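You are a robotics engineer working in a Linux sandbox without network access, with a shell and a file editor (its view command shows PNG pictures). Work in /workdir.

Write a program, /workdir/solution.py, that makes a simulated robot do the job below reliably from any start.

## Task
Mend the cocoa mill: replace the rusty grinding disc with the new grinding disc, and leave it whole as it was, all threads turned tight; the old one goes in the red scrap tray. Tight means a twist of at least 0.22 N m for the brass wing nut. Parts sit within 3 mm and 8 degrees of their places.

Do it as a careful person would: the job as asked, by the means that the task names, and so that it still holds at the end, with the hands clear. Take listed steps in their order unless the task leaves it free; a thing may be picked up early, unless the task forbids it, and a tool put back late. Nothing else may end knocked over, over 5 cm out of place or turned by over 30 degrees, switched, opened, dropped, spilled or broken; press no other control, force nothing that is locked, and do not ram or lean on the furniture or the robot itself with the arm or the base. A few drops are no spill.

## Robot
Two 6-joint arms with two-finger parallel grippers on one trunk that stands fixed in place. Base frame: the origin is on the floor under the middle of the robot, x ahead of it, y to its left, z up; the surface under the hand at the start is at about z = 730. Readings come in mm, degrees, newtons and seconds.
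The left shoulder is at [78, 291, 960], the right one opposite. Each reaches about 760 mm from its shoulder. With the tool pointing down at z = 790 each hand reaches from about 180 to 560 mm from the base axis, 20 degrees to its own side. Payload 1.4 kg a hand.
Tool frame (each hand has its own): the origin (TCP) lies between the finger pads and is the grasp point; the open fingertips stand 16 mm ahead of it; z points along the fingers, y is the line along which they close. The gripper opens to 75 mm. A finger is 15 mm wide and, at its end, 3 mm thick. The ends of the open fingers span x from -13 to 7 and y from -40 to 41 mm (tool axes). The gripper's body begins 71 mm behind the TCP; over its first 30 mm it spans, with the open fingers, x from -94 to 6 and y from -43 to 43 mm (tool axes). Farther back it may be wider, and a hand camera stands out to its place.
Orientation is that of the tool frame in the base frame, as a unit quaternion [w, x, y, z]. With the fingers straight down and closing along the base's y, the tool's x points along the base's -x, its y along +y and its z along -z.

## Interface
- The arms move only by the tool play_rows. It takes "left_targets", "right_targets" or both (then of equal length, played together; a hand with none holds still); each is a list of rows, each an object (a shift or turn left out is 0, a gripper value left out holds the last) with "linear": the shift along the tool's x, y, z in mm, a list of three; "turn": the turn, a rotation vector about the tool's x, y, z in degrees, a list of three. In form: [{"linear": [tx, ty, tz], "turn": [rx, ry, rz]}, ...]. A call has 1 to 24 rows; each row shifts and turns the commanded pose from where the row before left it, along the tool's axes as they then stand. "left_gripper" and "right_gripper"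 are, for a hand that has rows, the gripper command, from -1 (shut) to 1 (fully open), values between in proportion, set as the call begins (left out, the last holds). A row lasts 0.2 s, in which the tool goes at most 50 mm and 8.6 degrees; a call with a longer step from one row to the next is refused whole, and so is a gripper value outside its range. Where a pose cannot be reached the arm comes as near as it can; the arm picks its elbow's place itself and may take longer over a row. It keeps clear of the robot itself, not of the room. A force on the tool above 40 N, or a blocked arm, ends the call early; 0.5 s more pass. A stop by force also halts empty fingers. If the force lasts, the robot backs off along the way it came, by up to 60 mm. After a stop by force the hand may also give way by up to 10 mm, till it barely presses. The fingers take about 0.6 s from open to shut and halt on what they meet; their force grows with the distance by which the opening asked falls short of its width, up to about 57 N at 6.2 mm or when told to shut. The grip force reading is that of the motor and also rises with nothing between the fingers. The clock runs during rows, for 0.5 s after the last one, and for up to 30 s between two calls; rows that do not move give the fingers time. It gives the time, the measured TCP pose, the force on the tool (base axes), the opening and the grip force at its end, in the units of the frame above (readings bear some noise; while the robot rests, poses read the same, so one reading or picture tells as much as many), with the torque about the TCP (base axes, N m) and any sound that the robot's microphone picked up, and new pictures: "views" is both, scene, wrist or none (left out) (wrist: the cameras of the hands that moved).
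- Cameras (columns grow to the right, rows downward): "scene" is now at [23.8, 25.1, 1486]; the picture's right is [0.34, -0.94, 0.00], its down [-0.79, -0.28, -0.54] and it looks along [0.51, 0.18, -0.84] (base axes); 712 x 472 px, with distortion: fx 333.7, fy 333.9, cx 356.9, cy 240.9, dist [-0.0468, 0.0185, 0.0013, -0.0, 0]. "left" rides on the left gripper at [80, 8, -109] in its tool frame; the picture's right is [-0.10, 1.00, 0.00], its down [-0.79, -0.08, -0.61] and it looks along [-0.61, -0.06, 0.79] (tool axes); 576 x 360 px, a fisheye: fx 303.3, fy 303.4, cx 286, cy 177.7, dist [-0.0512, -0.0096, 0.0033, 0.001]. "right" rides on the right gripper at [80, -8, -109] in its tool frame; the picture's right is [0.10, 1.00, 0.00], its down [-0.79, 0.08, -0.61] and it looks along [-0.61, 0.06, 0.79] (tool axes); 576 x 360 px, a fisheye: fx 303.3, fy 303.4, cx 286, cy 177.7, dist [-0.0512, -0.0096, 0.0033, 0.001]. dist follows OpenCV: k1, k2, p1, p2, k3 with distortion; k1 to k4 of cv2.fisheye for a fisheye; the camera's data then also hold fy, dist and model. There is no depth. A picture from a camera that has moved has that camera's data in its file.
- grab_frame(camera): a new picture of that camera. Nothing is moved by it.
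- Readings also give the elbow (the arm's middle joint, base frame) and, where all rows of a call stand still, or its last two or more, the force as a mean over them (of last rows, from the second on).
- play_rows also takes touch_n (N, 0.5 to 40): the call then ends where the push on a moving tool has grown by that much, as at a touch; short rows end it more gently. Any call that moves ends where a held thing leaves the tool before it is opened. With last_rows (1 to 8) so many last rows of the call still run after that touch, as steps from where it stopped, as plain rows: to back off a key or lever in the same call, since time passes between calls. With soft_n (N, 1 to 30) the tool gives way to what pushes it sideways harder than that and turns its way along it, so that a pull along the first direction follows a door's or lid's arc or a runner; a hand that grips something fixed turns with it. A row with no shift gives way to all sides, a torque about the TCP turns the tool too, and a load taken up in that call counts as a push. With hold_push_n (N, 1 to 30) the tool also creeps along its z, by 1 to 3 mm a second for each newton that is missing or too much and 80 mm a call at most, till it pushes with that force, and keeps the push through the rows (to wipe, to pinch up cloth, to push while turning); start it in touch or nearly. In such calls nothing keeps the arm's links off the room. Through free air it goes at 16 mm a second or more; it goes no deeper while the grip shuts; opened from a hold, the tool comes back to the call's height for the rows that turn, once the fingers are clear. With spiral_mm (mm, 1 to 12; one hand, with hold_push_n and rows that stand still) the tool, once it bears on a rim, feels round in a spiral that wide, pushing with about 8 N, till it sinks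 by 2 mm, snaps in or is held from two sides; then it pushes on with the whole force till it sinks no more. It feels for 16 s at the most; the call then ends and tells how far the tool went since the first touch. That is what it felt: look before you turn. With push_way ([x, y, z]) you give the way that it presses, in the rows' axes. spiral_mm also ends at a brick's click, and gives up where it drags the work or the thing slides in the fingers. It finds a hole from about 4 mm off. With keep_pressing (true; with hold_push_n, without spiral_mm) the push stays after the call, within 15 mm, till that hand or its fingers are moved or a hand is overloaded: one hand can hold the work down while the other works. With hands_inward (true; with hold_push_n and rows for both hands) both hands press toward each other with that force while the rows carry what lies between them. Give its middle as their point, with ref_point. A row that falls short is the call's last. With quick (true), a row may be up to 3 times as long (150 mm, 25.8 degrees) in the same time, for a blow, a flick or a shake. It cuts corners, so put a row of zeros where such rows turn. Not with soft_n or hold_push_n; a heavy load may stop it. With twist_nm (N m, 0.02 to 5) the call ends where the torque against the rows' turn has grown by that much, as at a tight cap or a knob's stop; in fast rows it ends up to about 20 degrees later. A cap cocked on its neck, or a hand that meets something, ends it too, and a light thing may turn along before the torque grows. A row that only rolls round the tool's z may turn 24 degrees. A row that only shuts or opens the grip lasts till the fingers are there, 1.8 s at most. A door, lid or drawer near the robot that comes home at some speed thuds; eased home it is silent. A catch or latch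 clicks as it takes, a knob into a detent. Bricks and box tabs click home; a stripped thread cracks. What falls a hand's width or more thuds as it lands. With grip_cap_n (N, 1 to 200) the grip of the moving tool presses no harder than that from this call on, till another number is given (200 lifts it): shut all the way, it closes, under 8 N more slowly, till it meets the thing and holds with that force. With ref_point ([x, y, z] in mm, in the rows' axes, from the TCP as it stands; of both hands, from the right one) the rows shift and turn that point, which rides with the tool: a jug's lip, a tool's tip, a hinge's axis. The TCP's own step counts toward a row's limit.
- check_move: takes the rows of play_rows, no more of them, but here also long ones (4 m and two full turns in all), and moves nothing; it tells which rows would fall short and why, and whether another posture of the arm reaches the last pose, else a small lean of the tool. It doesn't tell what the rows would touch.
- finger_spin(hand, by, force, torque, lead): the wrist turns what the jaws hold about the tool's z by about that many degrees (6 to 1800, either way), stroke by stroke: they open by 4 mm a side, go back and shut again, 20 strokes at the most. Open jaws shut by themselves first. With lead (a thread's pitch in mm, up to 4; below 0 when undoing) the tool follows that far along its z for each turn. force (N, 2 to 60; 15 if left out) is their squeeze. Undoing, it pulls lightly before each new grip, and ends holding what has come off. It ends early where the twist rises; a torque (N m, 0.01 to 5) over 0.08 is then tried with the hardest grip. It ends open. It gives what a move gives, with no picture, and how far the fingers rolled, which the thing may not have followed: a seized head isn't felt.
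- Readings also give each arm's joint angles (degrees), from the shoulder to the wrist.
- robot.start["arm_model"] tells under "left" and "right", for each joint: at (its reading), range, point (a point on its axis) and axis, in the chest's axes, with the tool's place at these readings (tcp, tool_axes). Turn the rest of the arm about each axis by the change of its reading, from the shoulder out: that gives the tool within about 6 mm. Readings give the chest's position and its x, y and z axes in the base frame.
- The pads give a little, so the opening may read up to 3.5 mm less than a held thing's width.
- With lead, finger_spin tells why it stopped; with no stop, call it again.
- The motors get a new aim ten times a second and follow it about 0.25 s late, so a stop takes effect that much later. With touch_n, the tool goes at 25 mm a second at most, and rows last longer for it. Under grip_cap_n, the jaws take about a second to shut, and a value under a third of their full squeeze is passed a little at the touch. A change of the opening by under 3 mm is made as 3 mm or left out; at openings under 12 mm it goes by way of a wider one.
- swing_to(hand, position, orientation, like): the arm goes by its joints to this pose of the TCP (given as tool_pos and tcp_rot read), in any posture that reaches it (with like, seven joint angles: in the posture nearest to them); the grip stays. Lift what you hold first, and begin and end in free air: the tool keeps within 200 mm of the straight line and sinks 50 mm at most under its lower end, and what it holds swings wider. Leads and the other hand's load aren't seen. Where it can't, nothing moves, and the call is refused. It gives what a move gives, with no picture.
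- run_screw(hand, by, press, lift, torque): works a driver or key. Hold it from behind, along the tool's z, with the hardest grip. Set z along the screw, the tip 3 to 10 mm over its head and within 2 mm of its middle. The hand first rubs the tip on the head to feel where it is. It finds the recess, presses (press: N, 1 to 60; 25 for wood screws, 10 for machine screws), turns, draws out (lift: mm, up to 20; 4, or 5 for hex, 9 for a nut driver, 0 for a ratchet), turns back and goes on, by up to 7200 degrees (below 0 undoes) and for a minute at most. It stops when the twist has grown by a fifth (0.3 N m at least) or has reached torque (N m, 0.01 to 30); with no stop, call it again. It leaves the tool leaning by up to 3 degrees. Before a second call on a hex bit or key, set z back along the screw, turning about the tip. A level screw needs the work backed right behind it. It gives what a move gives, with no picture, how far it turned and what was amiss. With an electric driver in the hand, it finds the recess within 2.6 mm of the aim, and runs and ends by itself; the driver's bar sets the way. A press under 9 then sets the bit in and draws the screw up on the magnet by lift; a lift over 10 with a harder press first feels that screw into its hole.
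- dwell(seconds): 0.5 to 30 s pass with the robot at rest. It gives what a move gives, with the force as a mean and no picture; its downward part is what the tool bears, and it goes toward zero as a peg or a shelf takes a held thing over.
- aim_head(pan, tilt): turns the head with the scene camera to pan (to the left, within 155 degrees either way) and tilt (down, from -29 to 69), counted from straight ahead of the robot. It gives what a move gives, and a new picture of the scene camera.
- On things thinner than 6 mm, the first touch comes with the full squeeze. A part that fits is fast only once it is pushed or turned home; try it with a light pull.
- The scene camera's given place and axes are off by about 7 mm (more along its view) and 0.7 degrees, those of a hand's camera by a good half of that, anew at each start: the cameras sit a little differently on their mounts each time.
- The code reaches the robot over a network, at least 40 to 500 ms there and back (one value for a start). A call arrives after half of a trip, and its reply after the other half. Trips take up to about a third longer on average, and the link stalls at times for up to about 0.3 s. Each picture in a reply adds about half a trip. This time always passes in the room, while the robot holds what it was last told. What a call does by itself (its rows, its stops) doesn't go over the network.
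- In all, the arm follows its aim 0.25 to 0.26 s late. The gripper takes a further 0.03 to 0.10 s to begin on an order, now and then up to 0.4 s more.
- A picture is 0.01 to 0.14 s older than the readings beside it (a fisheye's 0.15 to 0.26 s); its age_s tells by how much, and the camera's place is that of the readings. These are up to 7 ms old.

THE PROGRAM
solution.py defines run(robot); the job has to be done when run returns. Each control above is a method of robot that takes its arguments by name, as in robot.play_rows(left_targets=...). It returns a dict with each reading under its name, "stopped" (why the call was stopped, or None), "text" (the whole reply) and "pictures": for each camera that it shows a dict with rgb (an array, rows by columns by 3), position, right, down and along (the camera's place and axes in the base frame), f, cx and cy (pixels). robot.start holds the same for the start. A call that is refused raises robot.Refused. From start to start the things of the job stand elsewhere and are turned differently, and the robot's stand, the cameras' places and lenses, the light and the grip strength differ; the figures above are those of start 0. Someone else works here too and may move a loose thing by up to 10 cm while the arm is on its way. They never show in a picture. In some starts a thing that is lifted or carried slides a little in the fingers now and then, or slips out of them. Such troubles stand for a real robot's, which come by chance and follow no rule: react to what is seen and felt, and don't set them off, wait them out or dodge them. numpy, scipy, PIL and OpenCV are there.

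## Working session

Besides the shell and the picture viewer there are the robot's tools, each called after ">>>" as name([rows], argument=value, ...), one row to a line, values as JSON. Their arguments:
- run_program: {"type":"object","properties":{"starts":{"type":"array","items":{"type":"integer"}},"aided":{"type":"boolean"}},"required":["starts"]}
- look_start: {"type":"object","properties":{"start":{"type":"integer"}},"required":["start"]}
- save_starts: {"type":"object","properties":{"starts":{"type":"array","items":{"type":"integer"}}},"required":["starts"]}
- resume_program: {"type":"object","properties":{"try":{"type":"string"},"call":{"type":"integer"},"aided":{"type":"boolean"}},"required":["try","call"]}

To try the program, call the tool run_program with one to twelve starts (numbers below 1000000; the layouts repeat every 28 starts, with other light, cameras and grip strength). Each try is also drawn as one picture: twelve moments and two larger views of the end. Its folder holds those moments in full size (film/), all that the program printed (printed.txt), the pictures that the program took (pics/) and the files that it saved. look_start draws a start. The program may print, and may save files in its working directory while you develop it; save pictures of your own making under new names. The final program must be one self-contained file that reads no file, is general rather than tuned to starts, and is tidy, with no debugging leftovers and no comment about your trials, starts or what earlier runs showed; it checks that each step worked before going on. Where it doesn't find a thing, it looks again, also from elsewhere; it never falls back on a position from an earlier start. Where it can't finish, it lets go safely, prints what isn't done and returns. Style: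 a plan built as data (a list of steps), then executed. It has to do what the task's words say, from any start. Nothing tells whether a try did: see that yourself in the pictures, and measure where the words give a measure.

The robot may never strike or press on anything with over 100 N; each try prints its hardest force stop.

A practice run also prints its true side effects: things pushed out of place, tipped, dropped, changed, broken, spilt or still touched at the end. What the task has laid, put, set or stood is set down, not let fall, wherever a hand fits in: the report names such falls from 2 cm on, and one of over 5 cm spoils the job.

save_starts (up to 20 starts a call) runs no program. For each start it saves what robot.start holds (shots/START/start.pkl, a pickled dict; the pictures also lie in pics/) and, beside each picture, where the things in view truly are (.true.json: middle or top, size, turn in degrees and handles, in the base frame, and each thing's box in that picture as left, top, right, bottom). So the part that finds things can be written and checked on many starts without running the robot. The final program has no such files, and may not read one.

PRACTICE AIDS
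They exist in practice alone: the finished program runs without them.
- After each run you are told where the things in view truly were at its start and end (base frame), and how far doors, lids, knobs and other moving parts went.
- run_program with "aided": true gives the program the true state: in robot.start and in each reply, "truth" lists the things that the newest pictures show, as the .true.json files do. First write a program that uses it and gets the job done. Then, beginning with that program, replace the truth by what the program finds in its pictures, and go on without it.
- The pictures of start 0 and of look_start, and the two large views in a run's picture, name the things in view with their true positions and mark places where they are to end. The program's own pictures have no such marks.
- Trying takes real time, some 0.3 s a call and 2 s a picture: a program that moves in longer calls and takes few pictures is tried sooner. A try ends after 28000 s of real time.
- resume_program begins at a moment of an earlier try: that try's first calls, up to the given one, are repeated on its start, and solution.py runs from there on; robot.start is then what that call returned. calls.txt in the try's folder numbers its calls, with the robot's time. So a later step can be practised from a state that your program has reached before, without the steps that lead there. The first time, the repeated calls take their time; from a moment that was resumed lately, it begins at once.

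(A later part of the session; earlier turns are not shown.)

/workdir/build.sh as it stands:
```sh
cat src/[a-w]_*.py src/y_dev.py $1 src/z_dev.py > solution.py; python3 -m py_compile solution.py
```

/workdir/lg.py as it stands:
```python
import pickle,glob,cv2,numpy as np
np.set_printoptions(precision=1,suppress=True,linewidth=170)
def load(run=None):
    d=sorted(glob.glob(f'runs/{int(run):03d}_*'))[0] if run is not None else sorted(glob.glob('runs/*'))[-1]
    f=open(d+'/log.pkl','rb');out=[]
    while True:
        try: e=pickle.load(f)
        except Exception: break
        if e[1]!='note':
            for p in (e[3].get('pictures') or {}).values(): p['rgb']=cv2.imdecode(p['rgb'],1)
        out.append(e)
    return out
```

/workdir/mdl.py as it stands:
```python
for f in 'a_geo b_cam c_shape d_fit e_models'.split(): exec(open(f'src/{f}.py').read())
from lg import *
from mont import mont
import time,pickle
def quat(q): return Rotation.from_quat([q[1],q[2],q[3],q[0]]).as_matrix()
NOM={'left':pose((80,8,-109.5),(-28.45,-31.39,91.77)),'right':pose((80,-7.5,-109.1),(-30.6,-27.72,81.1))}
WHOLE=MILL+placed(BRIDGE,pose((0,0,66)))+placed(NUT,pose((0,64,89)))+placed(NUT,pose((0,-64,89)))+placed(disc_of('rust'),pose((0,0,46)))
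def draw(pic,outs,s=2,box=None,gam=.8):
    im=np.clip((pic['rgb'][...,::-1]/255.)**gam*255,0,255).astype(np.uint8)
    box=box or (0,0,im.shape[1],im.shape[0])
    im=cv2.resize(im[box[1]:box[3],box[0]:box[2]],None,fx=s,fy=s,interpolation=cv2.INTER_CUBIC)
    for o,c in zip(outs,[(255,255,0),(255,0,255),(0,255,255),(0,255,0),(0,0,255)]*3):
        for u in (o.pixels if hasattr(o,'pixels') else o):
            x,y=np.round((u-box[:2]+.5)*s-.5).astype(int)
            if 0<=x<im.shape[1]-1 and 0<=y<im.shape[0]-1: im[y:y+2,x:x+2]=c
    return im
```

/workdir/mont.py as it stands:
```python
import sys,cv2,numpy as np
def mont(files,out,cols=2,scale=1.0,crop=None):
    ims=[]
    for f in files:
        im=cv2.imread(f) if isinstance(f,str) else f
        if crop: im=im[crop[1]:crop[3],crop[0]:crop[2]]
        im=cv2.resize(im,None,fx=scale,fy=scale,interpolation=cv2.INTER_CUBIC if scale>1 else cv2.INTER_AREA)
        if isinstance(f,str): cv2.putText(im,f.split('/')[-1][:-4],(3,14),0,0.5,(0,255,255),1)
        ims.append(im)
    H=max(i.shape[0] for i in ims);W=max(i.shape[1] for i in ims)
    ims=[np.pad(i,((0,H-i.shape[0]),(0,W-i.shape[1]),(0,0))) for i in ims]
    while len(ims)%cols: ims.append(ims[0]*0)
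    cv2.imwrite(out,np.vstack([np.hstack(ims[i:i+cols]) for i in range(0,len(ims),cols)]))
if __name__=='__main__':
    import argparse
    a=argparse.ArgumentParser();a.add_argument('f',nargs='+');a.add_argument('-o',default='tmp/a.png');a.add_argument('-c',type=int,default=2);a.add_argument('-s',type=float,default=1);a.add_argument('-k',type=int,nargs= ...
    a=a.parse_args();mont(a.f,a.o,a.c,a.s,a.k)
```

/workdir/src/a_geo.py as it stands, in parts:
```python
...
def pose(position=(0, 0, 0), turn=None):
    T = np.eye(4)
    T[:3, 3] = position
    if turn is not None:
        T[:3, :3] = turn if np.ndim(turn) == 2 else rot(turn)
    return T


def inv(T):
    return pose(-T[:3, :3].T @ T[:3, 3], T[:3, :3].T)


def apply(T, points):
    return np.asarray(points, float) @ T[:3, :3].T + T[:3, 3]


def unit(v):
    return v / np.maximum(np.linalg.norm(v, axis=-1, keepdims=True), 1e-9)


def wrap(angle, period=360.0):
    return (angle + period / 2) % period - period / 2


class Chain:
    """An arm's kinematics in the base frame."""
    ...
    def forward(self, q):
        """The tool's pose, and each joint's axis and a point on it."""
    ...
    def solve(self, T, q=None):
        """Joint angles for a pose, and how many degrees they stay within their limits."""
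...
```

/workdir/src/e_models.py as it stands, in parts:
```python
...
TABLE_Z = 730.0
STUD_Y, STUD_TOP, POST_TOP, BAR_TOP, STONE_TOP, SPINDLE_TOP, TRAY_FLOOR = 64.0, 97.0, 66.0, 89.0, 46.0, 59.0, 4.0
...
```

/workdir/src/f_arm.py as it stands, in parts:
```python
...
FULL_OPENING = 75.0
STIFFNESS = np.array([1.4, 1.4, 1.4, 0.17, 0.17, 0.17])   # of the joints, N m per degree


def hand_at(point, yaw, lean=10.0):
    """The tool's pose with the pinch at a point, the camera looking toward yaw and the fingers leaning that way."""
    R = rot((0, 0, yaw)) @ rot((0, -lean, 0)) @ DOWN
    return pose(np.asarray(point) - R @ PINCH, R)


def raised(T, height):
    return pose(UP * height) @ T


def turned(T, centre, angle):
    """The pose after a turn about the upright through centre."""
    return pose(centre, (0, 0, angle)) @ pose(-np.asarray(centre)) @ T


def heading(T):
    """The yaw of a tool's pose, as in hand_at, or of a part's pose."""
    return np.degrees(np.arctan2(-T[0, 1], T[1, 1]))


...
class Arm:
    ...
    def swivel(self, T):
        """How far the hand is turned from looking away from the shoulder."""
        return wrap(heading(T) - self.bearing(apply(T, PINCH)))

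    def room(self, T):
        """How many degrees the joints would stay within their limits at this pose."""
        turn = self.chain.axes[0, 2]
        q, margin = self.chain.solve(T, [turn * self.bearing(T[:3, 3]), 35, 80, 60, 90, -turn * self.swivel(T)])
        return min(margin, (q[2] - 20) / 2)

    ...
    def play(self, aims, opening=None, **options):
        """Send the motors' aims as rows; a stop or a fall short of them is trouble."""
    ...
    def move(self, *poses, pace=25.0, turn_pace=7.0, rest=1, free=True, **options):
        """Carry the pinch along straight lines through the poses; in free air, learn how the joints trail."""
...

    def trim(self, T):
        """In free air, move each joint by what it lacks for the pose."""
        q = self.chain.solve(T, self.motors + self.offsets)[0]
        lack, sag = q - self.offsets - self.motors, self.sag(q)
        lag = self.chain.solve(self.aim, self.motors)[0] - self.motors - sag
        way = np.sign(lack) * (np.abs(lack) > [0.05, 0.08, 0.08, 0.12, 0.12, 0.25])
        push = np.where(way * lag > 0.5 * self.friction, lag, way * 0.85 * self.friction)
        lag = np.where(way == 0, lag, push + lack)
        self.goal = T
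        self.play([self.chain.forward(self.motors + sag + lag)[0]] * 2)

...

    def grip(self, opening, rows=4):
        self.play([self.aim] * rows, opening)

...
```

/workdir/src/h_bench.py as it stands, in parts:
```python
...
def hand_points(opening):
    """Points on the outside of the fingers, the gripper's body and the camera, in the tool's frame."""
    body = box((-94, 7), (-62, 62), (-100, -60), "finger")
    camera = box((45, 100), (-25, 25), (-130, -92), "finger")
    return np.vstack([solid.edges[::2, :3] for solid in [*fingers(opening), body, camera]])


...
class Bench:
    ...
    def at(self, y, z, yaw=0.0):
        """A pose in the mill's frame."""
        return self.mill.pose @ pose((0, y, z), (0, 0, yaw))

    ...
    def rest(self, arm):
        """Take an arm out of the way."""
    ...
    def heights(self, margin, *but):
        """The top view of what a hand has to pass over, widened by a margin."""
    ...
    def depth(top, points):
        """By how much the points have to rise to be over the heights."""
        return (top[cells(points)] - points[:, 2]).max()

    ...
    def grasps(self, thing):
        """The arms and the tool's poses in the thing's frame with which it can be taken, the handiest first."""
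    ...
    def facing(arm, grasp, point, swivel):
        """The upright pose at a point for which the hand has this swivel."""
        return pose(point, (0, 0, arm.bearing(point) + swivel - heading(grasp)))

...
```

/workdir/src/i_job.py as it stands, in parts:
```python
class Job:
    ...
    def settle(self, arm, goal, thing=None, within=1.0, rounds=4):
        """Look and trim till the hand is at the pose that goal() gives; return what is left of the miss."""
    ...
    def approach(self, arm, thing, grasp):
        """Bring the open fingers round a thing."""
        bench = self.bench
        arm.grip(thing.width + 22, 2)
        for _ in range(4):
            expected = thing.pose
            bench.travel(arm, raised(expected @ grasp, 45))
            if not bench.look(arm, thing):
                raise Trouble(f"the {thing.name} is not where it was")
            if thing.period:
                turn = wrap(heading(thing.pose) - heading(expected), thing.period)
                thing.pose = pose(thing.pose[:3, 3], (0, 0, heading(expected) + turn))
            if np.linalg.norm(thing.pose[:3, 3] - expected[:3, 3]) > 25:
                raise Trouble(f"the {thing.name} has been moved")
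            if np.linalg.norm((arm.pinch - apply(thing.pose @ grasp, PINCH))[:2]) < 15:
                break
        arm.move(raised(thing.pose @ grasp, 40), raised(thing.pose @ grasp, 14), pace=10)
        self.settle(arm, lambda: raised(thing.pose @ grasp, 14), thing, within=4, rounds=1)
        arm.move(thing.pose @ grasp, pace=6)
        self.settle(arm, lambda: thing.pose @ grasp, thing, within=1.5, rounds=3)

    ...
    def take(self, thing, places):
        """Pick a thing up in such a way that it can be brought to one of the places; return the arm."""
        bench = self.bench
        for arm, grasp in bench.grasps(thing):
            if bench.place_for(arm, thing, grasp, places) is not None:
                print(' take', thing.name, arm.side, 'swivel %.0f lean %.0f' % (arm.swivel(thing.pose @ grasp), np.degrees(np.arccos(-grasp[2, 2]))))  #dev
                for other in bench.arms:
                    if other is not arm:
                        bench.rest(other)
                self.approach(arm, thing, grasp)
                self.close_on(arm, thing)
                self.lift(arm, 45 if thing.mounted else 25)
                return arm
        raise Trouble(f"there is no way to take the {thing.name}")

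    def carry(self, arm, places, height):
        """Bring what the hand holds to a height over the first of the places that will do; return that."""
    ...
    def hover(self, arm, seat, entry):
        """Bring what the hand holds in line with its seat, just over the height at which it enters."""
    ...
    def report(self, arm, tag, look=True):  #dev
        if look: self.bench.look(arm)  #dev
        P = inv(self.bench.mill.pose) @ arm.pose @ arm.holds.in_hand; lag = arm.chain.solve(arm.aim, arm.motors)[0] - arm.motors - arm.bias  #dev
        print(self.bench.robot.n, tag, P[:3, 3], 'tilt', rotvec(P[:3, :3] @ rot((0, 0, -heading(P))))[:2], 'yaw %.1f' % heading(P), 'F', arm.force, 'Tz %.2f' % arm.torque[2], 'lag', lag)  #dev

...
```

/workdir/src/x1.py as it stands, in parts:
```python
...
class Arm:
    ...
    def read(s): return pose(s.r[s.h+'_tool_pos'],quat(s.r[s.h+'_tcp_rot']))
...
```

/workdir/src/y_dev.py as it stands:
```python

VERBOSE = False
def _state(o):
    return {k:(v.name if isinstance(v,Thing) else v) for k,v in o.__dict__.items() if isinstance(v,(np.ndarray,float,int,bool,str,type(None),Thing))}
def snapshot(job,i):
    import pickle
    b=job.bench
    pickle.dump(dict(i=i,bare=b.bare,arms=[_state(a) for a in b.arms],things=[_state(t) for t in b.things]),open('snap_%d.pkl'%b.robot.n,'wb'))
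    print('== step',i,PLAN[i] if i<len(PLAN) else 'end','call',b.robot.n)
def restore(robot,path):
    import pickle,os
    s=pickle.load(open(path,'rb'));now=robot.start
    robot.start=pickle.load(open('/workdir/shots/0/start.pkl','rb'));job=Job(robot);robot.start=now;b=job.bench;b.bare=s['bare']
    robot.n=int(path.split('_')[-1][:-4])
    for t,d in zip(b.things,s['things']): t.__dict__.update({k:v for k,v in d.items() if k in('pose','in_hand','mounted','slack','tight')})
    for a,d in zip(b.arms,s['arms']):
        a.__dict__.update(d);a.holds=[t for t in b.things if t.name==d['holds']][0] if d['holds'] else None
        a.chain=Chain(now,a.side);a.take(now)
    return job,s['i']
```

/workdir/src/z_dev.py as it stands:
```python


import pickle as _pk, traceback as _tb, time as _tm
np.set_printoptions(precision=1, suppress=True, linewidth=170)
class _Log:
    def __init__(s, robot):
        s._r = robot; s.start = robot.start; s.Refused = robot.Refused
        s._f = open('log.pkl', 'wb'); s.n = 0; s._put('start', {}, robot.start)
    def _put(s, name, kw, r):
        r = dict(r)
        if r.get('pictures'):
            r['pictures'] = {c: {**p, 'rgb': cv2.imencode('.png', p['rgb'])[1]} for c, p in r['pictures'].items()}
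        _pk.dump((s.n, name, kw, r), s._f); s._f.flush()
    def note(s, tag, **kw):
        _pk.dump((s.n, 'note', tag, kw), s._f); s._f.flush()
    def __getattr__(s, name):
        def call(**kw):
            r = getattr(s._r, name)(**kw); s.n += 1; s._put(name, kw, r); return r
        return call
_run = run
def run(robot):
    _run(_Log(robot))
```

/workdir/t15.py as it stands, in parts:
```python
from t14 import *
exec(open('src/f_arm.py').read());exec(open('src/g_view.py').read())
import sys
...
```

View /workdir/tmp/a.png

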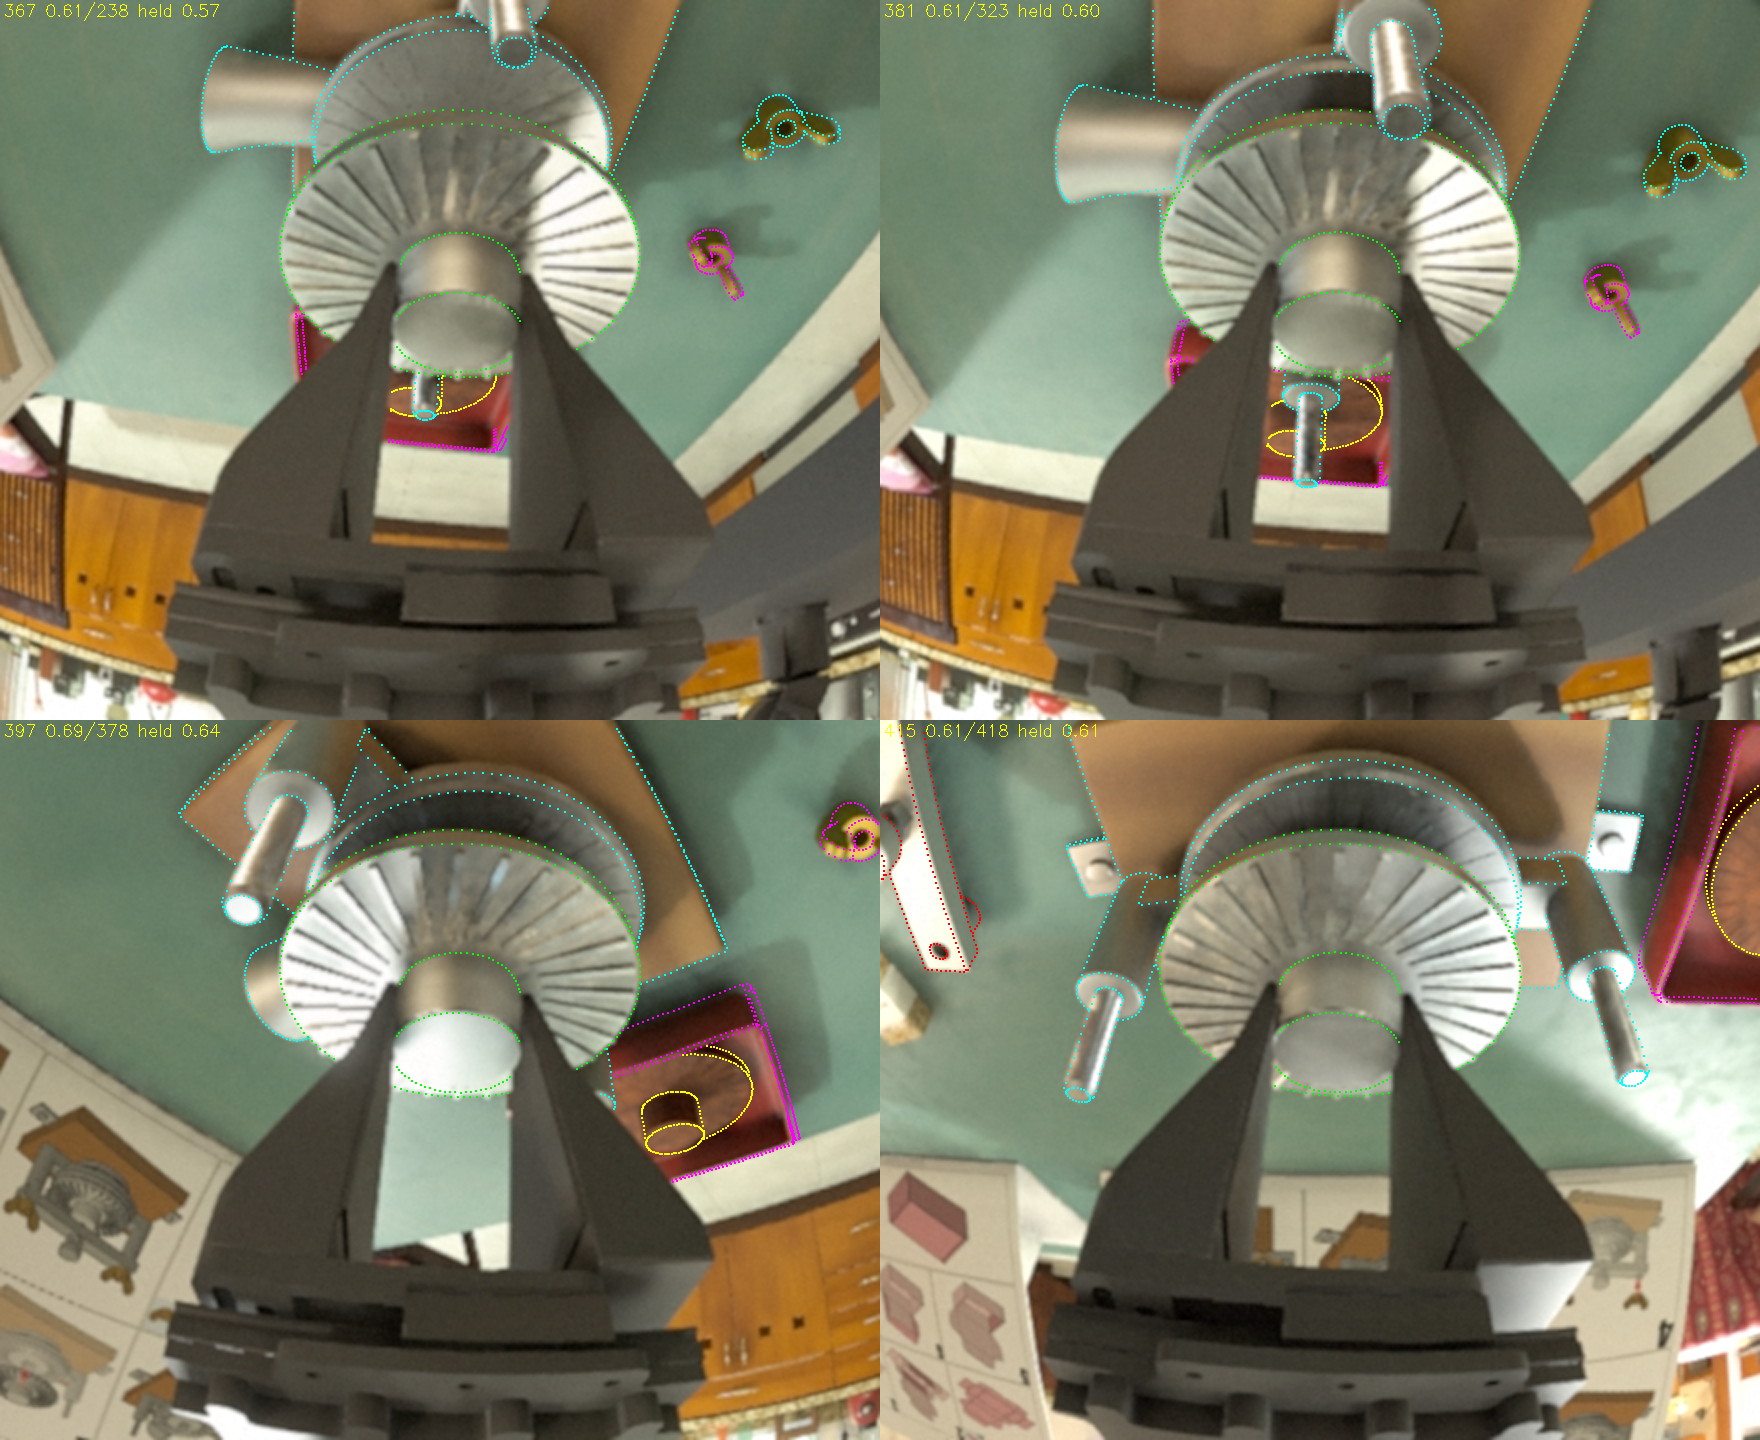

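View /workdir/tmp/b.png

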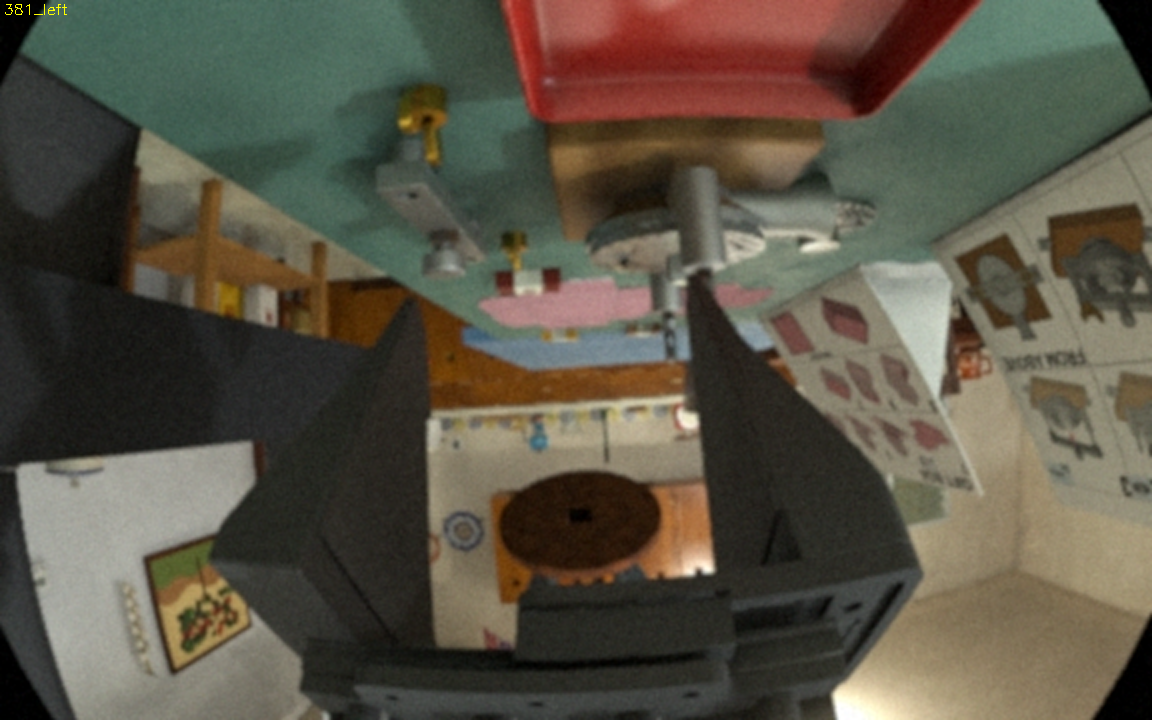

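```bash
cd /workdir && cat > t17.py <<'E'
from mdl import *
import sys
L=load(int(sys.argv[1]))
tr={e[0]:e[3].get('truth') for e in L if e[1]=='grab_frame'}
print([t for t in tr[381]][:8])
E
python3 t17.py 11 | cut -c1-2500
```

```text
[{'name': 'new grinding disc', 'centre': [390.0, 11.0, 805.0], 'size': [90.0, 90.0, 24.0], 'yaw': 152.0, 'tilt': 1, 'foot_top_z': [792.0, 818.0]}, {'name': 'mill bridge', 'centre': [336.0, -134.0, 753.0], 'size': [150.0, 24.0, 46.0], 'yaw': -14.0, 'tilt': 0, 'foot_top_z': [730.0, 776.0]}, {'name': 'brass wing nut', 'centre': [269.0, -13.0, 741.0], 'size': [42.0, 18.0, 23.0], 'yaw': -146.0, 'tilt': 0, 'foot_top_z': [730.0, 753.0]}, {'name': 'brass wing nut', 'centre': [267.0, 61.0, 741.0], 'size': [42.0, 18.0, 23.0], 'yaw': 150.0, 'tilt': 0, 'foot_top_z': [730.0, 753.0]}, {'name': 'rusty grinding disc', 'centre': [388.0, 183.0, 746.0], 'size': [90.0, 90.0, 24.0], 'yaw': -67.0, 'tilt': 0, 'foot_top_z': [734.0, 758.0]}, {'name': 'red scrap tray', 'top': [390.0, 186.0, 734.0], 'size': [119.0, 119.0], 'yaw': -90.0}, {'name': 'red scrap tray', 'centre': [390.0, 186.0, 741.0], 'size': [125.0, 125.0, 22.0], 'yaw': -90.0, 'tilt': 0, 'foot_top_z': [730.0, 752.0]}, {'name': 'amaranth bar', 'centre': [430.0, -229.0, 739.0], 'size': [58.0, 34.0, 17.0], 'yaw': -173.0, 'tilt': 0, 'foot_top_z': [730.0, 747.0]}]
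```

```bash
cd /workdir && cat > t17.py <<'E'
from mdl import *
import sys
L=load(int(sys.argv[1]))
tr={e[0]:e[3].get('truth') for e in L if e[1]=='grab_frame'}
print({t['name'] for v in tr.values() for t in v or []})
NAME={'new disc':('new grinding disc',12),'rusty disc':('rusty grinding disc',12),'bridge':('mill bridge',23),'first wing nut':('brass wing nut',11.5),'second wing nut':('brass wing nut',11.5)}
M=None
for v in tr.values():
    for t in v or []:
        if 'cocoa' in t['name'] and M is None: print(t); M=t
mill=pose((*map(float,sys.argv[2:4]),730),(0,0,float(sys.argv[4])))
for e in L:
    if e[1]=='note' and e[2]=='look' and e[3]['held']:
        k=e[3];n,h=NAME[k['held']];P=inv(k['poses']['mill'])@k['poses'][k['held']]
        c=apply(P,(0,0,h));ts=[t for t in tr[e[0]] if t['name']==n]
        if not ts: continue
        t=min(ts,key=lambda t:np.linalg.norm(apply(inv(mill),t['centre'])-c));tc=apply(inv(mill),t['centre'])
        cam=inv(k['poses']['mill'])@inv(k['world']);d=unit(c-cam[:3,3]);er=c-tc
        print(e[0],k['held'][:6],'est',c,'true',tc,'yaw',t['yaw'],'tilt',t['tilt'],'err',er,'along %.1f'%(er@d),'across',er-d*(er@d),k['say'])
E
python3 t17.py 11 390 11 0 | cut -c1-200
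```

```text
{'pink gift box left inner wall', 'pink gift box left lid wing', 'pink gift box left back ear', 'cocoa mill leaflet', 'pink gift box left front ear', 'pink gift box back wall', 'new grinding disc', 'r
{'name': 'cocoa mill leaflet', 'centre': [731.0, 27.0, 863.0], 'size': [420.0, 193.0, 265.0], 'yaw': -92.0, 'tilt': 0, 'foot_top_z': [730.0, 995.0]}
327 rusty  est [-1.1  1.3 99.1] true [-1.  1. 99.] yaw -90.0 tilt 1 err [-0.1  0.3  0.1] along -0.2 across [-0.   0.2 -0.1] 0.69/312 held 0.68
330 rusty  est [  5.9 177.9  79.5] true [  7. 176.  78.] yaw -67.0 tilt 1 err [-1.1  1.9  1.5] along -2.3 across [ 0.3  1.4 -0.2] 0.63/455 held 0.72 scrap tray 0.85
333 rusty  est [ -4.1 177.5  62.4] true [ -2. 175.  58.] yaw -67.0 tilt 0 err [-2.1  2.5  4.4] along -5.2 across [1.1 1.4 0.5] 0.61/459 held 0.72
361 new di est [ 153.5 -144.9   30.3] true [ 154. -142.   27.] yaw 78.0 tilt 1 err [-0.5 -2.9  3.3] along -3.3 across [ 1.8 -1.9  1.1] 0.56/100 held 0.57
365 new di est [  0.9   1.4 117.8] true [  1.   1. 117.] yaw 153.0 tilt 1 err [-0.1  0.4  0.8] along -0.2 across [-0.2  0.5  0.6] 0.66/173 held 0.59
367 new di est [-0.8  0.3 99.6] true [-1.  0. 99.] yaw 153.0 tilt 0 err [0.2 0.3 0.6] along -0.2 across [0.2 0.5 0.5] 0.61/238 held 0.57
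369 new di est [-0.1  1.  75.5] true [ 0.  1. 75.] yaw 152.0 tilt 0 err [-0.1  0.   0.5] along -0.3 across [-0.2  0.3  0.3] 0.61/324 held 0.59
371 new di est [-0.2  1.  73.8] true [ 0.  1. 73.] yaw 152.0 tilt 1 err [-0.2  0.   0.8] along -0.5 across [-0.2  0.4  0.5] 0.62/334 held 0.57
373 new di est [-0.8  0.4 74. ] true [-1.  1. 73.] yaw 152.0 tilt 1 err [ 0.2 -0.6  1. ] along -1.1 across [0.1 0.2 0.2] 0.63/335 held 0.58
375 new di est [-0.5 -1.2 73.5] true [ 0. -1. 72.] yaw 152.0 tilt 1 err [-0.5 -0.2  1.5] along -1.1 across [-0.6  0.6  0.8] 0.65/339 held 0.58
377 new di est [ 0.  -0.7 71.9] true [ 0. -1. 71.] yaw 152.0 tilt 1 err [0.  0.3 0.9] along -0.4 across [-0.   0.6  0.6] 0.65/341 held 0.58
379 new di est [ 0.4 -0.6 72.7] true [ 1.  0. 72.] yaw 152.0 tilt 0 err [-0.6 -0.6  0.7] along -0.8 across [-0.7  0.1  0.2] 0.63/338 held 0.59
381 new di est [ 0.2 -0.3 75.9] true [ 0.  0. 75.] yaw 152.0 tilt 1 err [ 0.2 -0.3  0.9] along -0.8 across [0.1 0.3 0.3] 0.61/323 held 0.60
383 new di est [ 1.1  1.2 72.9] true [ 1.  1. 72.] yaw 152.0 tilt 0 err [0.1 0.2 0.9] along -0.5 across [0.  0.5 0.6] 0.62/333 held 0.58
385 new di est [ 1.5  1.3 72.8] true [ 2.  1. 72.] yaw 147.0 tilt 0 err [-0.5  0.3  0.8] along -0.3 across [-0.5  0.5  0.6] 0.64/318 held 0.59
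391 new di est [ 2.5  0.5 72.4] true [ 3.  0. 72.] yaw 127.0 tilt 0 err [-0.5  0.5  0.4] along 0.0 across [-0.5  0.5  0.4] 0.67/302 held 0.65
397 new di est [ 4.  -0.9 72.5] true [ 4. -1. 72.] yaw 108.0 tilt 0 err [-0.   0.1  0.5] along -0.2 across [0.1 0.3 0.3] 0.69/378 held 0.64
403 new di est [ 3.8 -1.7 72.8] true [ 4. -2. 72.] yaw 87.0 tilt 1 err [-0.2  0.3  0.8] along -0.6 across [0.1 0.5 0.5] 0.64/418 held 0.63
409 new di est [ 4.4 -2.4 72.8] true [ 4. -2. 72.] yaw 68.0 tilt 1 err [ 0.4 -0.4  0.8] along -0.3 across [ 0.6 -0.4  0.6] 0.63/440 held 0.62
415 new di est [ 4.2 -3.2 73.4] true [ 5. -3. 72.] yaw 48.0 tilt 1 err [-0.8 -0.2  1.4] along -1.5 across [ 0.3 -0.3  0.4] 0.61/418 held 0.61
416 new di est [ 4.2 -3.2 73.3] true [ 5. -3. 72.] yaw 47.0 tilt 1 err [-0.8 -0.2  1.3] along -1.4 across [ 0.3 -0.4  0.4] 0.61/418 held 0.60
418 new di est [ 4.2 -3.2 73.3] true [ 5. -3. 72.] yaw 47.0 tilt 1 err [-0.8 -0.2  1.3] along -1.5 across [ 0.3 -0.3  0.4] 0.61/418 held 0.60
434 bridge est [ -51.9 -147.1   51.1] true [ -51. -144.   48.] yaw -14.0 tilt 0 err [-0.9 -3.1  3.1] along -4.4 across [-0.5 -0.3 -0.3] 0.55/115 held 0.68
437 bridge est [  7.6   5.8 148.3] true [  7.   6. 148.] yaw -91.0 tilt 1 err [ 0.6 -0.2  0.3] along 0.1 across [ 0.5 -0.2  0.4] 0.47/399 held 0.67
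439 bridge est [  0.5  -1.7 126.2] true [ -2.  -1. 127.] yaw -91.0 tilt 1 err [ 2.5 -0.7 -0.8] along 2.2 across [ 1.2 -0.9  0.9] 0.52/437 held 0.68
441 bridge est [ -0.1  -2.7 120. ] true [ -4.  -1. 121.] yaw -91.0 tilt 1 err [ 3.9 -1.7 -1. ] along 3.2 across [ 1.9 -1.9  1.4] 0.53/434 held 0.68
443 bridge est [ -2.    2.8 124. ] true [ -3.   3. 124.] yaw -91.0 tilt 2 err [ 1.  -0.2  0. ] along 0.6 across [ 0.5 -0.2  0.5] 0.50/441 held 0.68
445 bridge est [  0.    3.3 128.9] true [ -1.   4. 129.] yaw -90.0 tilt 1 err [ 1.  -0.7 -0.1] along 0.7 across [ 0.6 -0.8  0.4] 0.51/469 held 0.68
447 bridge est [  1.7  -1.9 126.6] true [ -2.   0. 128.] yaw -90.0 tilt 1 err [ 3.7 -1.9 -1.4] along 3.3 across [ 1.6 -2.1  1.2] 0.52/441 held 0.68
449 bridge est [ -2.9  -1.6 121.6] true [ -4.  -1. 122.] yaw -91.0 tilt 1 err [ 1.1 -0.6 -0.4] along 1.0 across [ 0.5 -0.6  0.4] 0.52/433 held 0.68
451 bridge est [ -0.6   3.6 129.4] true [ -2.   4. 130.] yaw -91.0 tilt 1 err [ 1.4 -0.4 -0.6] along 1.3 across [ 0.5 -0.5  0.4] 0.51/466 held 0.69
453 bridge est [  1.    0.6 129.3] true [  0.   1. 130.] yaw -90.0 tilt 1 err [ 1.  -0.4 -0.7] along 1.2 across [ 0.3 -0.5  0.2] 0.51/472 held 0.66
455 bridge est [  2.3  -0.4 123.2] true [  0.   1. 124.] yaw -90.0 tilt 1 err [ 2.3 -1.4 -0.8] along 2.0 across [ 1.  -1.5  0.7] 0.52/445 held 0.68
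457 bridge est [  1.3  -0.8 117.9] true [  0.   0. 119.] yaw -90.0 tilt 1 err [ 1.3 -0.8 -1.1] along 1.7 across [ 0.2 -0.9  0.1] 0.51/445 held 0.68
459 bridge est [  1.1  -0.7 112.5] true [  0.   0. 113.] yaw -90.0 tilt 1 err [ 1.1 -0.7 -0.5] along 1.1 across [ 0.4 -0.8  0.3] 0.53/437 held 0.68
461 bridge est [  0.4  -1.3 105. ] true [ -1.  -1. 105.] yaw -90.0 tilt 1 err [ 1.4 -0.3  0. ] along 0.9 across [ 0.8 -0.3  0.7] 0.53/432 held 0.68
463 bridge est [  0.6  -1.3 103. ] true [ -1.  -1. 104.] yaw -90.0 tilt 1 err [ 1.6 -0.3 -1. ] along 1.8 across [ 0.5 -0.4  0.4] 0.54/431 held 0.69
465 bridge est [  0.5  -1.2 103.1] true [  0.  -1. 104.] yaw -90.0 tilt 1 err [ 0.5 -0.2 -0.9] along 1.0 across [-0.1 -0.2 -0.1] 0.53/430 held 0.69
```

```bash
cd /workdir && cat > t18.py <<'E'
from mdl import *
import sys
np.set_printoptions(precision=2,suppress=True,linewidth=200,floatmode='fixed',sign=' ')
L=load(int(sys.argv[1]));side=sys.argv[2];a,b=int(sys.argv[3]),int(sys.argv[4])
import glob
S=pickle.load(open(glob.glob('runs/%03d_*/snap_%s.pkl'%(int(sys.argv[1]),sys.argv[5]))[0],'rb'))
st=S['arms'][side=='right'];aim=st['aim'];print(st['friction'],st['bias'])
ch=Chain(L[0][3],side);last=None
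for n,name,kw,r in L[1:]:
    if name=='note' or n<=int(sys.argv[5]): continue
    if name=='swing_to' and kw['hand']==side: aim=pose(kw['position'],quat(kw['orientation']))
    if name=='play_rows' and side+'_targets' in kw:
        for row in kw[side+'_targets']: aim=aim@pose(row['linear'],row['turn'])
    if side+'_tool_pos' not in r: continue
    rd=pose(r[side+'_tool_pos'],quat(r[side+'_tcp_rot']))
    q=ch.solve(rd,np.array(r[side+'_joint angles'])[Chain.USED])[0];qa=ch.solve(aim,q)[0]
    if a<=n<=b and last is not None: print(n,name[:4],r.get('clock'),'daim',qa-last[1],'dq',q-last[0],'lag',qa-q)
    last=q,qa
E
python3 t18.py 11 right 438 465 422;python3 t18.py 11 right 366 383 341
```

```text
[ 0.34  1.34  0.94  0.73  0.50  0.71] [ 0.00  0.21 -0.52  0.49 -0.01  0.11]
438 play 852.0 daim [ 0.18 -3.00  6.86 -4.21  0.05  0.12] dq [ 0.10 -0.33  5.25 -3.04  0.02  0.07] lag [ 0.41 -1.72 -0.76  0.06  0.43  0.50]
440 play 855.5 daim [ 0.58 -1.33  2.46 -2.34  1.09  0.77] dq [ 0.55 -0.71  2.38 -2.13  1.05  0.80] lag [ 0.44 -2.34 -0.68 -0.14  0.48  0.47]
442 play 858.7 daim [ 0.64 -0.43 -1.66 -0.00  0.96 -0.00] dq [ 0.70 -0.13 -0.49 -0.01  0.85  0.14] lag [ 0.38 -2.64 -1.86 -0.13  0.59  0.33]
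444 play 861.9 daim [-1.50  2.95 -1.14  2.04 -2.28 -1.56] dq [-0.86  0.15 -1.09  0.73 -1.09 -0.56] lag [-0.26  0.16 -1.91  1.18 -0.60 -0.67]
446 play 865.1 daim [-0.39  0.53  1.35 -0.01 -0.31 -0.30] dq [-0.35  0.31 -0.18  0.82 -0.33 -0.38] lag [-0.31  0.38 -0.38  0.36 -0.57 -0.59]
448 play 868.3 daim [ 1.40 -3.27  1.68 -1.90  2.15  1.98] dq [ 0.75 -0.32  1.45 -1.07  0.91  0.81] lag [ 0.34 -2.57 -0.15 -0.46  0.66  0.58]
450 play 871.4 daim [-0.91  2.79 -3.22  2.09 -1.74 -1.47] dq [-0.28  0.02 -1.30  0.54 -0.46 -0.18] lag [-0.29  0.19 -2.07  1.09 -0.61 -0.71]
452 play 874.6 daim [-0.44  0.35  1.93 -1.53 -0.25 -0.53] dq [-0.50  0.28 -0.47  0.38 -0.32 -0.70] lag [-0.23  0.26  0.33 -0.82 -0.55 -0.55]
454 play 878.3 daim [ 0.00  0.18  1.06 -1.24  0.00  0.00] dq [-0.06  0.08  1.17 -1.34 -0.10 -0.17] lag [-0.17  0.36  0.22 -0.71 -0.45 -0.38]
456 play 882.0 daim [-0.00  0.21  1.00 -1.21  0.00  0.00] dq [-0.00  0.06  1.13 -1.20 -0.00 -0.00] lag [-0.17  0.51  0.09 -0.73 -0.45 -0.37]
458 play 885.6 daim [-0.00  0.25  0.94 -1.19 -0.00  0.00] dq [-0.07  0.20  0.86 -1.14 -0.10 -0.07] lag [-0.09  0.56  0.17 -0.77 -0.35 -0.30]
460 play 888.5 daim [ 0.00  0.28  0.88 -1.17 -0.00  0.00] dq [-0.00  0.25  1.28 -1.37  0.01  0.00] lag [-0.09  0.60 -0.23 -0.57 -0.36 -0.30]
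462 play 891.5 daim [-0.00  0.30  0.86 -1.16 -0.00  0.00] dq [ 0.00 -0.07  0.68 -0.78 -0.02 -0.12] lag [-0.09  0.96 -0.05 -0.94 -0.34 -0.18]
464 play 894.5 daim [ 0.00  0.33  0.81 -1.13  0.00  0.00] dq [-0.04  0.16 -0.20  0.11 -0.10 -0.25] lag [-0.05  1.13  0.95 -2.19 -0.25  0.07]
[ 0.34  1.11  0.99  0.80  0.49  0.75] [ 0.00  0.00  0.00  0.00  0.00  0.00]
366 play 753.0 daim [ 0.30  2.16  4.00 -4.97  0.50  0.06] dq [ 0.12  0.28  4.02 -4.80  0.09  0.08] lag [ 0.20  0.32 -0.10 -1.12 -0.33 -0.50]
368 play 756.2 daim [ 0.02  2.09  2.20 -4.17 -0.08  1.43] dq [ 0.08  1.90  2.58 -4.78  0.04  0.44] lag [ 0.14  0.51 -0.49 -0.51 -0.45  0.49]
370 play 758.5 daim [-0.58  0.36 -2.03  1.51 -0.00  0.35] dq [-0.28  0.73 -0.98  0.86 -0.09  0.07] lag [-0.17  0.14 -1.53  0.15 -0.36  0.77]
372 play 760.8 daim [-0.24 -2.37  1.40 -0.00 -0.00  0.00] dq [-0.07 -0.15  0.08  0.16  0.14  0.24] lag [-0.34 -2.08 -0.21 -0.01 -0.50  0.54]
374 play 763.2 daim [-0.15 -0.29  0.30 -1.04 -0.00  0.00] dq [-0.23 -0.05  0.21 -0.14 -0.13  0.11] lag [-0.27 -2.32 -0.13 -0.91 -0.37  0.42]
376 play 765.5 daim [ 0.00 -0.26  0.13 -0.29 -0.00  0.00] dq [-0.02 -0.03  0.33 -0.64 -0.02  0.02] lag [-0.24 -2.55 -0.33 -0.55 -0.35  0.40]
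378 play 767.8 daim [ 0.58 -0.30 -1.84  1.32  0.00  0.00] dq [ 0.34 -0.02 -0.19  0.16  0.15  0.01] lag [-0.01 -2.83 -1.98  0.61 -0.50  0.39]
380 play 770.1 daim [ 0.42 -0.21 -0.18  0.37 -0.00  0.00] dq [ 0.06  0.01 -0.76  0.98 -0.09  0.04] lag [ 0.35 -3.05 -1.40 -0.00 -0.41  0.36]
382 play 773.0 daim [ 0.00  4.19  1.95 -2.52  0.00  0.00] dq [ 0.07  0.24  0.76 -1.35 -0.02 -0.05] lag [ 0.28  0.89 -0.22 -1.18 -0.39  0.41]
```

```bash
cd /workdir && cat > off.py <<'E'
import pickle,glob,re,sys
src=''.join(open(f).read() for f in sorted(glob.glob('src/[a-y]_*.py')))
exec(src)
from lg import *
from mont import mont
class Fake:
    class Refused(Exception): pass
    def check_move(s,**k): return {'text':''}
    def note(s,*a,**k): pass
def offline(run,call):
    L=load(run);r=Fake();r.start={**L[0][3]}
    for e in L:
        if e[1]!='note' and e[0]<=call and 'left_tool_pos' in e[3]: r.start.update({k:v for k,v in e[3].items() if k.endswith(('pos','rot','angles','width'))})
    job,i=restore(r,glob.glob('runs/%03d_*/snap_%d.pkl'%(run,call))[0])
    for a in job.bench.arms: a.chain=Chain(L[0][3],a.side)
    return job
E
cat > t19.py <<'E'
from off import *
job=offline(11,469);b=job.bench;nut=b.nuts[0]
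for a in b.arms: print(a.chain.axes.round(1).tolist(),a.chain.limits.tolist())
print(nut.pose[:3,3],heading(nut.pose))
point=b.at(STUD_Y,STUD_TOP)[:3,3];top=b.heights(4,nut)
for arm,g in b.grasps(nut):
    Ts=[b.facing(arm,g,point,s)@g for s in (90,0,-90)]
    print(arm.side,'lean %.0f'%np.degrees(np.arccos(-g[2,2])),'%.0f'%arm.swivel(nut.pose@g),[round(b.depth(top,apply(T,hand_points(62))),1) for T in Ts],[round(arm.room(T)) for T in Ts])
E
python3 t19.py
```

```text
[[0.0, 0.0, -1.0], [0.4, 0.9, 0.0], [0.4, 0.9, 0.0], [0.4, 0.9, 0.0], [0.9, -0.4, 0.0], [-0.0, -0.0, 1.0]] [[-148.0, 173.0], [-88.0, 118.0], [2.0, 175.0], [-88.0, 88.0], [2.0, 178.0], [-118.0, 118.0]]
[[0.0, 0.0, 1.0], [0.5, 0.9, 0.0], [0.5, 0.9, 0.0], [0.5, 0.9, 0.0], [-0.9, 0.5, 0.0], [-0.0, -0.0, -1.0]] [[-148.0, 173.0], [-88.0, 118.0], [2.0, 175.0], [-88.0, 88.0], [2.0, 178.0], [-118.0, 118.0]]
[272.2  -5.3 730. ] -55.50724136114783
left lean 10 -0 [np.float64(-52.5), np.float64(-16.5), np.float64(-46.3)] [30, 36, 30]
left lean 17 -0 [np.float64(-51.7), np.float64(-16.7), np.float64(-53.3)] [26, 41, 26]
left lean 0 -0 [np.float64(-53.9), np.float64(-16.4), np.float64(-32.5)] [33, 27, 33]
right lean 10 70 [np.float64(-15.0), np.float64(-52.5), np.float64(-18.1)] [8, 9, 8]
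right lean 10 -110 [np.float64(-15.0), np.float64(-52.5), np.float64(-18.1)] [8, 9, 8]
right lean 17 70 [np.float64(-15.4), np.float64(-40.9), np.float64(-17.7)] [7, 20, 7]
right lean 17 -110 [np.float64(-15.4), np.float64(-40.9), np.float64(-17.7)] [7, 20, 7]
right lean 24 70 [np.float64(-15.3), np.float64(-33.2), np.float64(-19.1)] [5, 28, 5]
right lean 0 -110 [np.float64(-16.4), np.float64(-53.9), np.float64(-21.0)] [8, -402, 8]
right lean 32 70 [np.float64(-19.6), np.float64(-32.1), np.float64(-20.7)] [0, 34, 0]
right lean 40 70 [np.float64(-19.5), np.float64(-30.9), np.float64(-20.1)] [-32, 40, -32]
```

```bash
cd /workdir && python3 - <<'E'
from lg import *
for n,name,kw,r in load(11):
    if name=='check_move' and n>469 and n<476: print(n,list(kw)[0],[(np.round(x['linear']).tolist(),np.round(x['turn']).tolist()) for x in list(kw.values())[0]],r['text'][:420])
E
```

```text
470 left_targets [([139.0, -381.0, 70.0], [13.0, 0.0, 74.0]), ([19.0, 0.0, 108.0], [0.0, 0.0, 0.0])] left hand would fall short: row 1, 2 (row 1: the arm would meet the other arm; short by 86.0 mm and 15.0 degrees; no clear posture reaches the last pose from here; it does with the tool turned by [-12.0, -8.0, 0.0] degrees about the base axes)
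471 left_targets [([139.0, -381.0, 70.0], [18.0, -6.0, 73.0]), ([32.0, 0.0, 105.0], [0.0, 0.0, 0.0])] left hand would fall short: row 1, 2 (row 1: the arm would meet the other arm; short by 49.0 mm and 9.0 degrees; no clear posture reaches the last pose from here; it does with the tool turned by [-3.0, -14.0, 3.0] degrees about the base axes)
472 left_targets [([138.0, -382.0, 70.0], [7.0, 9.0, 75.0]), ([0.0, 0.0, 109.0], [0.0, 0.0, 0.0])] left hand would fall short: row 1, 2 (row 1: the arm would meet the other arm; short by 116.0 mm and 21.0 degrees; no clear posture reaches the last pose from here; it does with the tool turned by [29.0, -5.0, 0.0] degrees about the base axes)
473 right_targets [([121.0, -22.0, 30.0], [-21.0, 3.0, -121.0]), ([19.0, 0.0, 108.0], [0.0, 0.0, 0.0])] every row is in reach
474 right_targets [([125.0, -16.0, 29.0], [13.0, -0.0, 56.0]), ([19.0, 0.0, 108.0], [0.0, 0.0, 0.0])] every row is in reach
475 right_targets [([121.0, -23.0, 30.0], [-29.0, -1.0, -119.0]), ([32.0, 0.0, 105.0], [0.0, 0.0, 0.0])] every row is in reach
```

```bash
cd /workdir && python3 - <<'E'
from lg import *
for n,name,kw,r in load(11):
    if name=='check_move' and n>473: print(n,list(kw)[0],len(list(kw.values())[0]),r['text'][:200])
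E
cat runs/011_start3/calls.txt | tail -3
```

```text
474 right_targets 2 every row is in reach
475 right_targets 2 every row is in reach
476 right_targets 2 every row is in reach
477 right_targets 2 every row is in reach
478 right_targets 2 every row is in reach
479 right_targets 2 every row is in reach
480 right_targets 2 every row is in reach
478 906.1 s check_move
479 906.5 s check_move
480 907.0 s check_move
```

```bash
cd /workdir && python3 - <<'E'
s=open('src/f_arm.py').read()
a=s.index('    def trim(self, T):');b=s.index('    def grip(self')
s=s[:a]+'''    def trim(self, T, depth=0.0):
        """Back off and come down on a pose anew, aiming off by what is lacking, and go on by depth.

        Every joint arrives from its own side and on the move, so that it trails alike each time."""
        lead = np.where(LOWERING, LOWERING, np.where(self.lead < 0, -1, 1))
        now = self.chain.solve(self.aim, self.motors)[0]
        q = self.chain.solve(T, self.motors + self.offsets)[0]
        down = self.chain.solve(raised(T, -1), q)[0] - q
        aim = now + q - self.offsets - self.motors + (lead - self.lead) * self.friction
        run_up = -lead * (2 * self.friction + 0.9)
        back = aim - 6 * down + run_up
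        path = [np.where(LOWERING, back, now)] * 2 + [back - run_up * t for t in (0, 0, 0.4, 0.8, 1)]
        path += [aim + down * s for s in np.linspace(-4, depth, int(depth / 2) + 3)]
        self.goal, self.lead = raised(T, -depth), lead
        self.play([self.chain.forward(q)[0] for q in path + path[-1:]])

    def shift(self, T, steps=1, **options):
        """Move the aim by as much as the goal moves, so that what a trim has won is kept."""
        q = self.chain.solve(self.goal, self.motors + self.offsets)[0]
        step = self.chain.solve(T, q)[0] - q
        aim = self.chain.solve(self.aim, self.motors)[0]
        self.goal = T
        self.play([self.chain.forward(aim + step * t)[0] for t in np.r_[1:steps + 1, steps] / steps], **options)

'''+s[b:]
s=s.replace('''

def hand_at(''','''LOWERING = np.array([0, 1, 1, -1, 0, 0])   # the way in which the joints turn as the hand comes down


def hand_at(''',1).replace("per degree\n\nLOWERING","per degree\nLOWERING")
open('src/f_arm.py','w').write(s)
s=open('src/i_job.py').read()
s=s.replace('''        bench = self.bench
        for arm, grasp in bench.grasps(thing):''','''        bench = self.bench
        for arm in bench.arms:
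            bench.rest(arm)
        for arm, grasp in bench.grasps(thing):''').replace('''                for other in bench.arms:
                    if other is not arm:
                        bench.rest(other)
                self.approach(arm, thing, grasp)''','''                self.approach(arm, thing, grasp)''')
open('src/i_job.py','w').write(s)
s=open('src/z_dev.py').read()
s=s.replace("s.n += 1; s._put(name, kw, r); return r","s.n += 1; s._put(name, kw, r); s.truth = r.get('truth') or getattr(s, 'truth', None); return r").replace("s.n = 0;","s.n = 0; s.truth = None;")
open('src/z_dev.py','w').write(s)
E
sed -n 1,10p src/f_arm.py
cat > tmp/x7.py <<'E'

VERBOSE=True
def run(robot):
    job,first=restore(robot,'/workdir/runs/011_start3/snap_341.pkl');self=job
    bench = self.bench
    arm = self.take(bench.new, self.on_spindle)
    seat = self.carry(arm, self.on_spindle, STUD_TOP + 18 - STONE_TOP)
    self.hover(arm, seat, 60)
    tr=lambda:[t for t in robot.truth if t['name']=='new grinding disc'][0]
    for mis in (40,25,15,10,6,3,0):
        y=wrap(tr()['yaw'],90)
        seat=turned(seat,seat[:3,3],wrap(mis-y,90) if mis==40 else mis-y%90)
        at=lambda:raised(seat,64-STONE_TOP)@inv(arm.holds.in_hand)
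        arm.move(raised(at(),10),at(),pace=6)
        self.settle(arm,at,within=0.6,rounds=3)
        arm.trim(at(),12)
        self.report(arm,'peck %d'%mis);print('    ',tr()['centre'],tr()['yaw'])
        if (arm.pose@arm.holds.in_hand)[2,3]<TABLE_Z+57:
            arm.shift(raised(arm.goal,-12),5);self.report(arm,'home');print('    ',tr()['centre'],tr()['yaw'])
            break
        arm.move(raised(arm.goal,20),pace=8,free=False)
    snapshot(job,6)
E
sh build.sh tmp/x7.py
```

```text
DOWN = np.diag([-1.0, 1.0, -1.0])
PINCH = np.array([-3.0, 0.0, 6.0])   # the point between the pads, near their ends, where things are held
FULL_OPENING = 75.0
STIFFNESS = np.array([1.4, 1.4, 1.4, 0.17, 0.17, 0.17])   # of the joints, N m per degree
LOWERING = np.array([0, 1, 1, -1, 0, 0])   # the way in which the joints turn as the hand comes down


def hand_at(point, yaw, lean=10.0):
```

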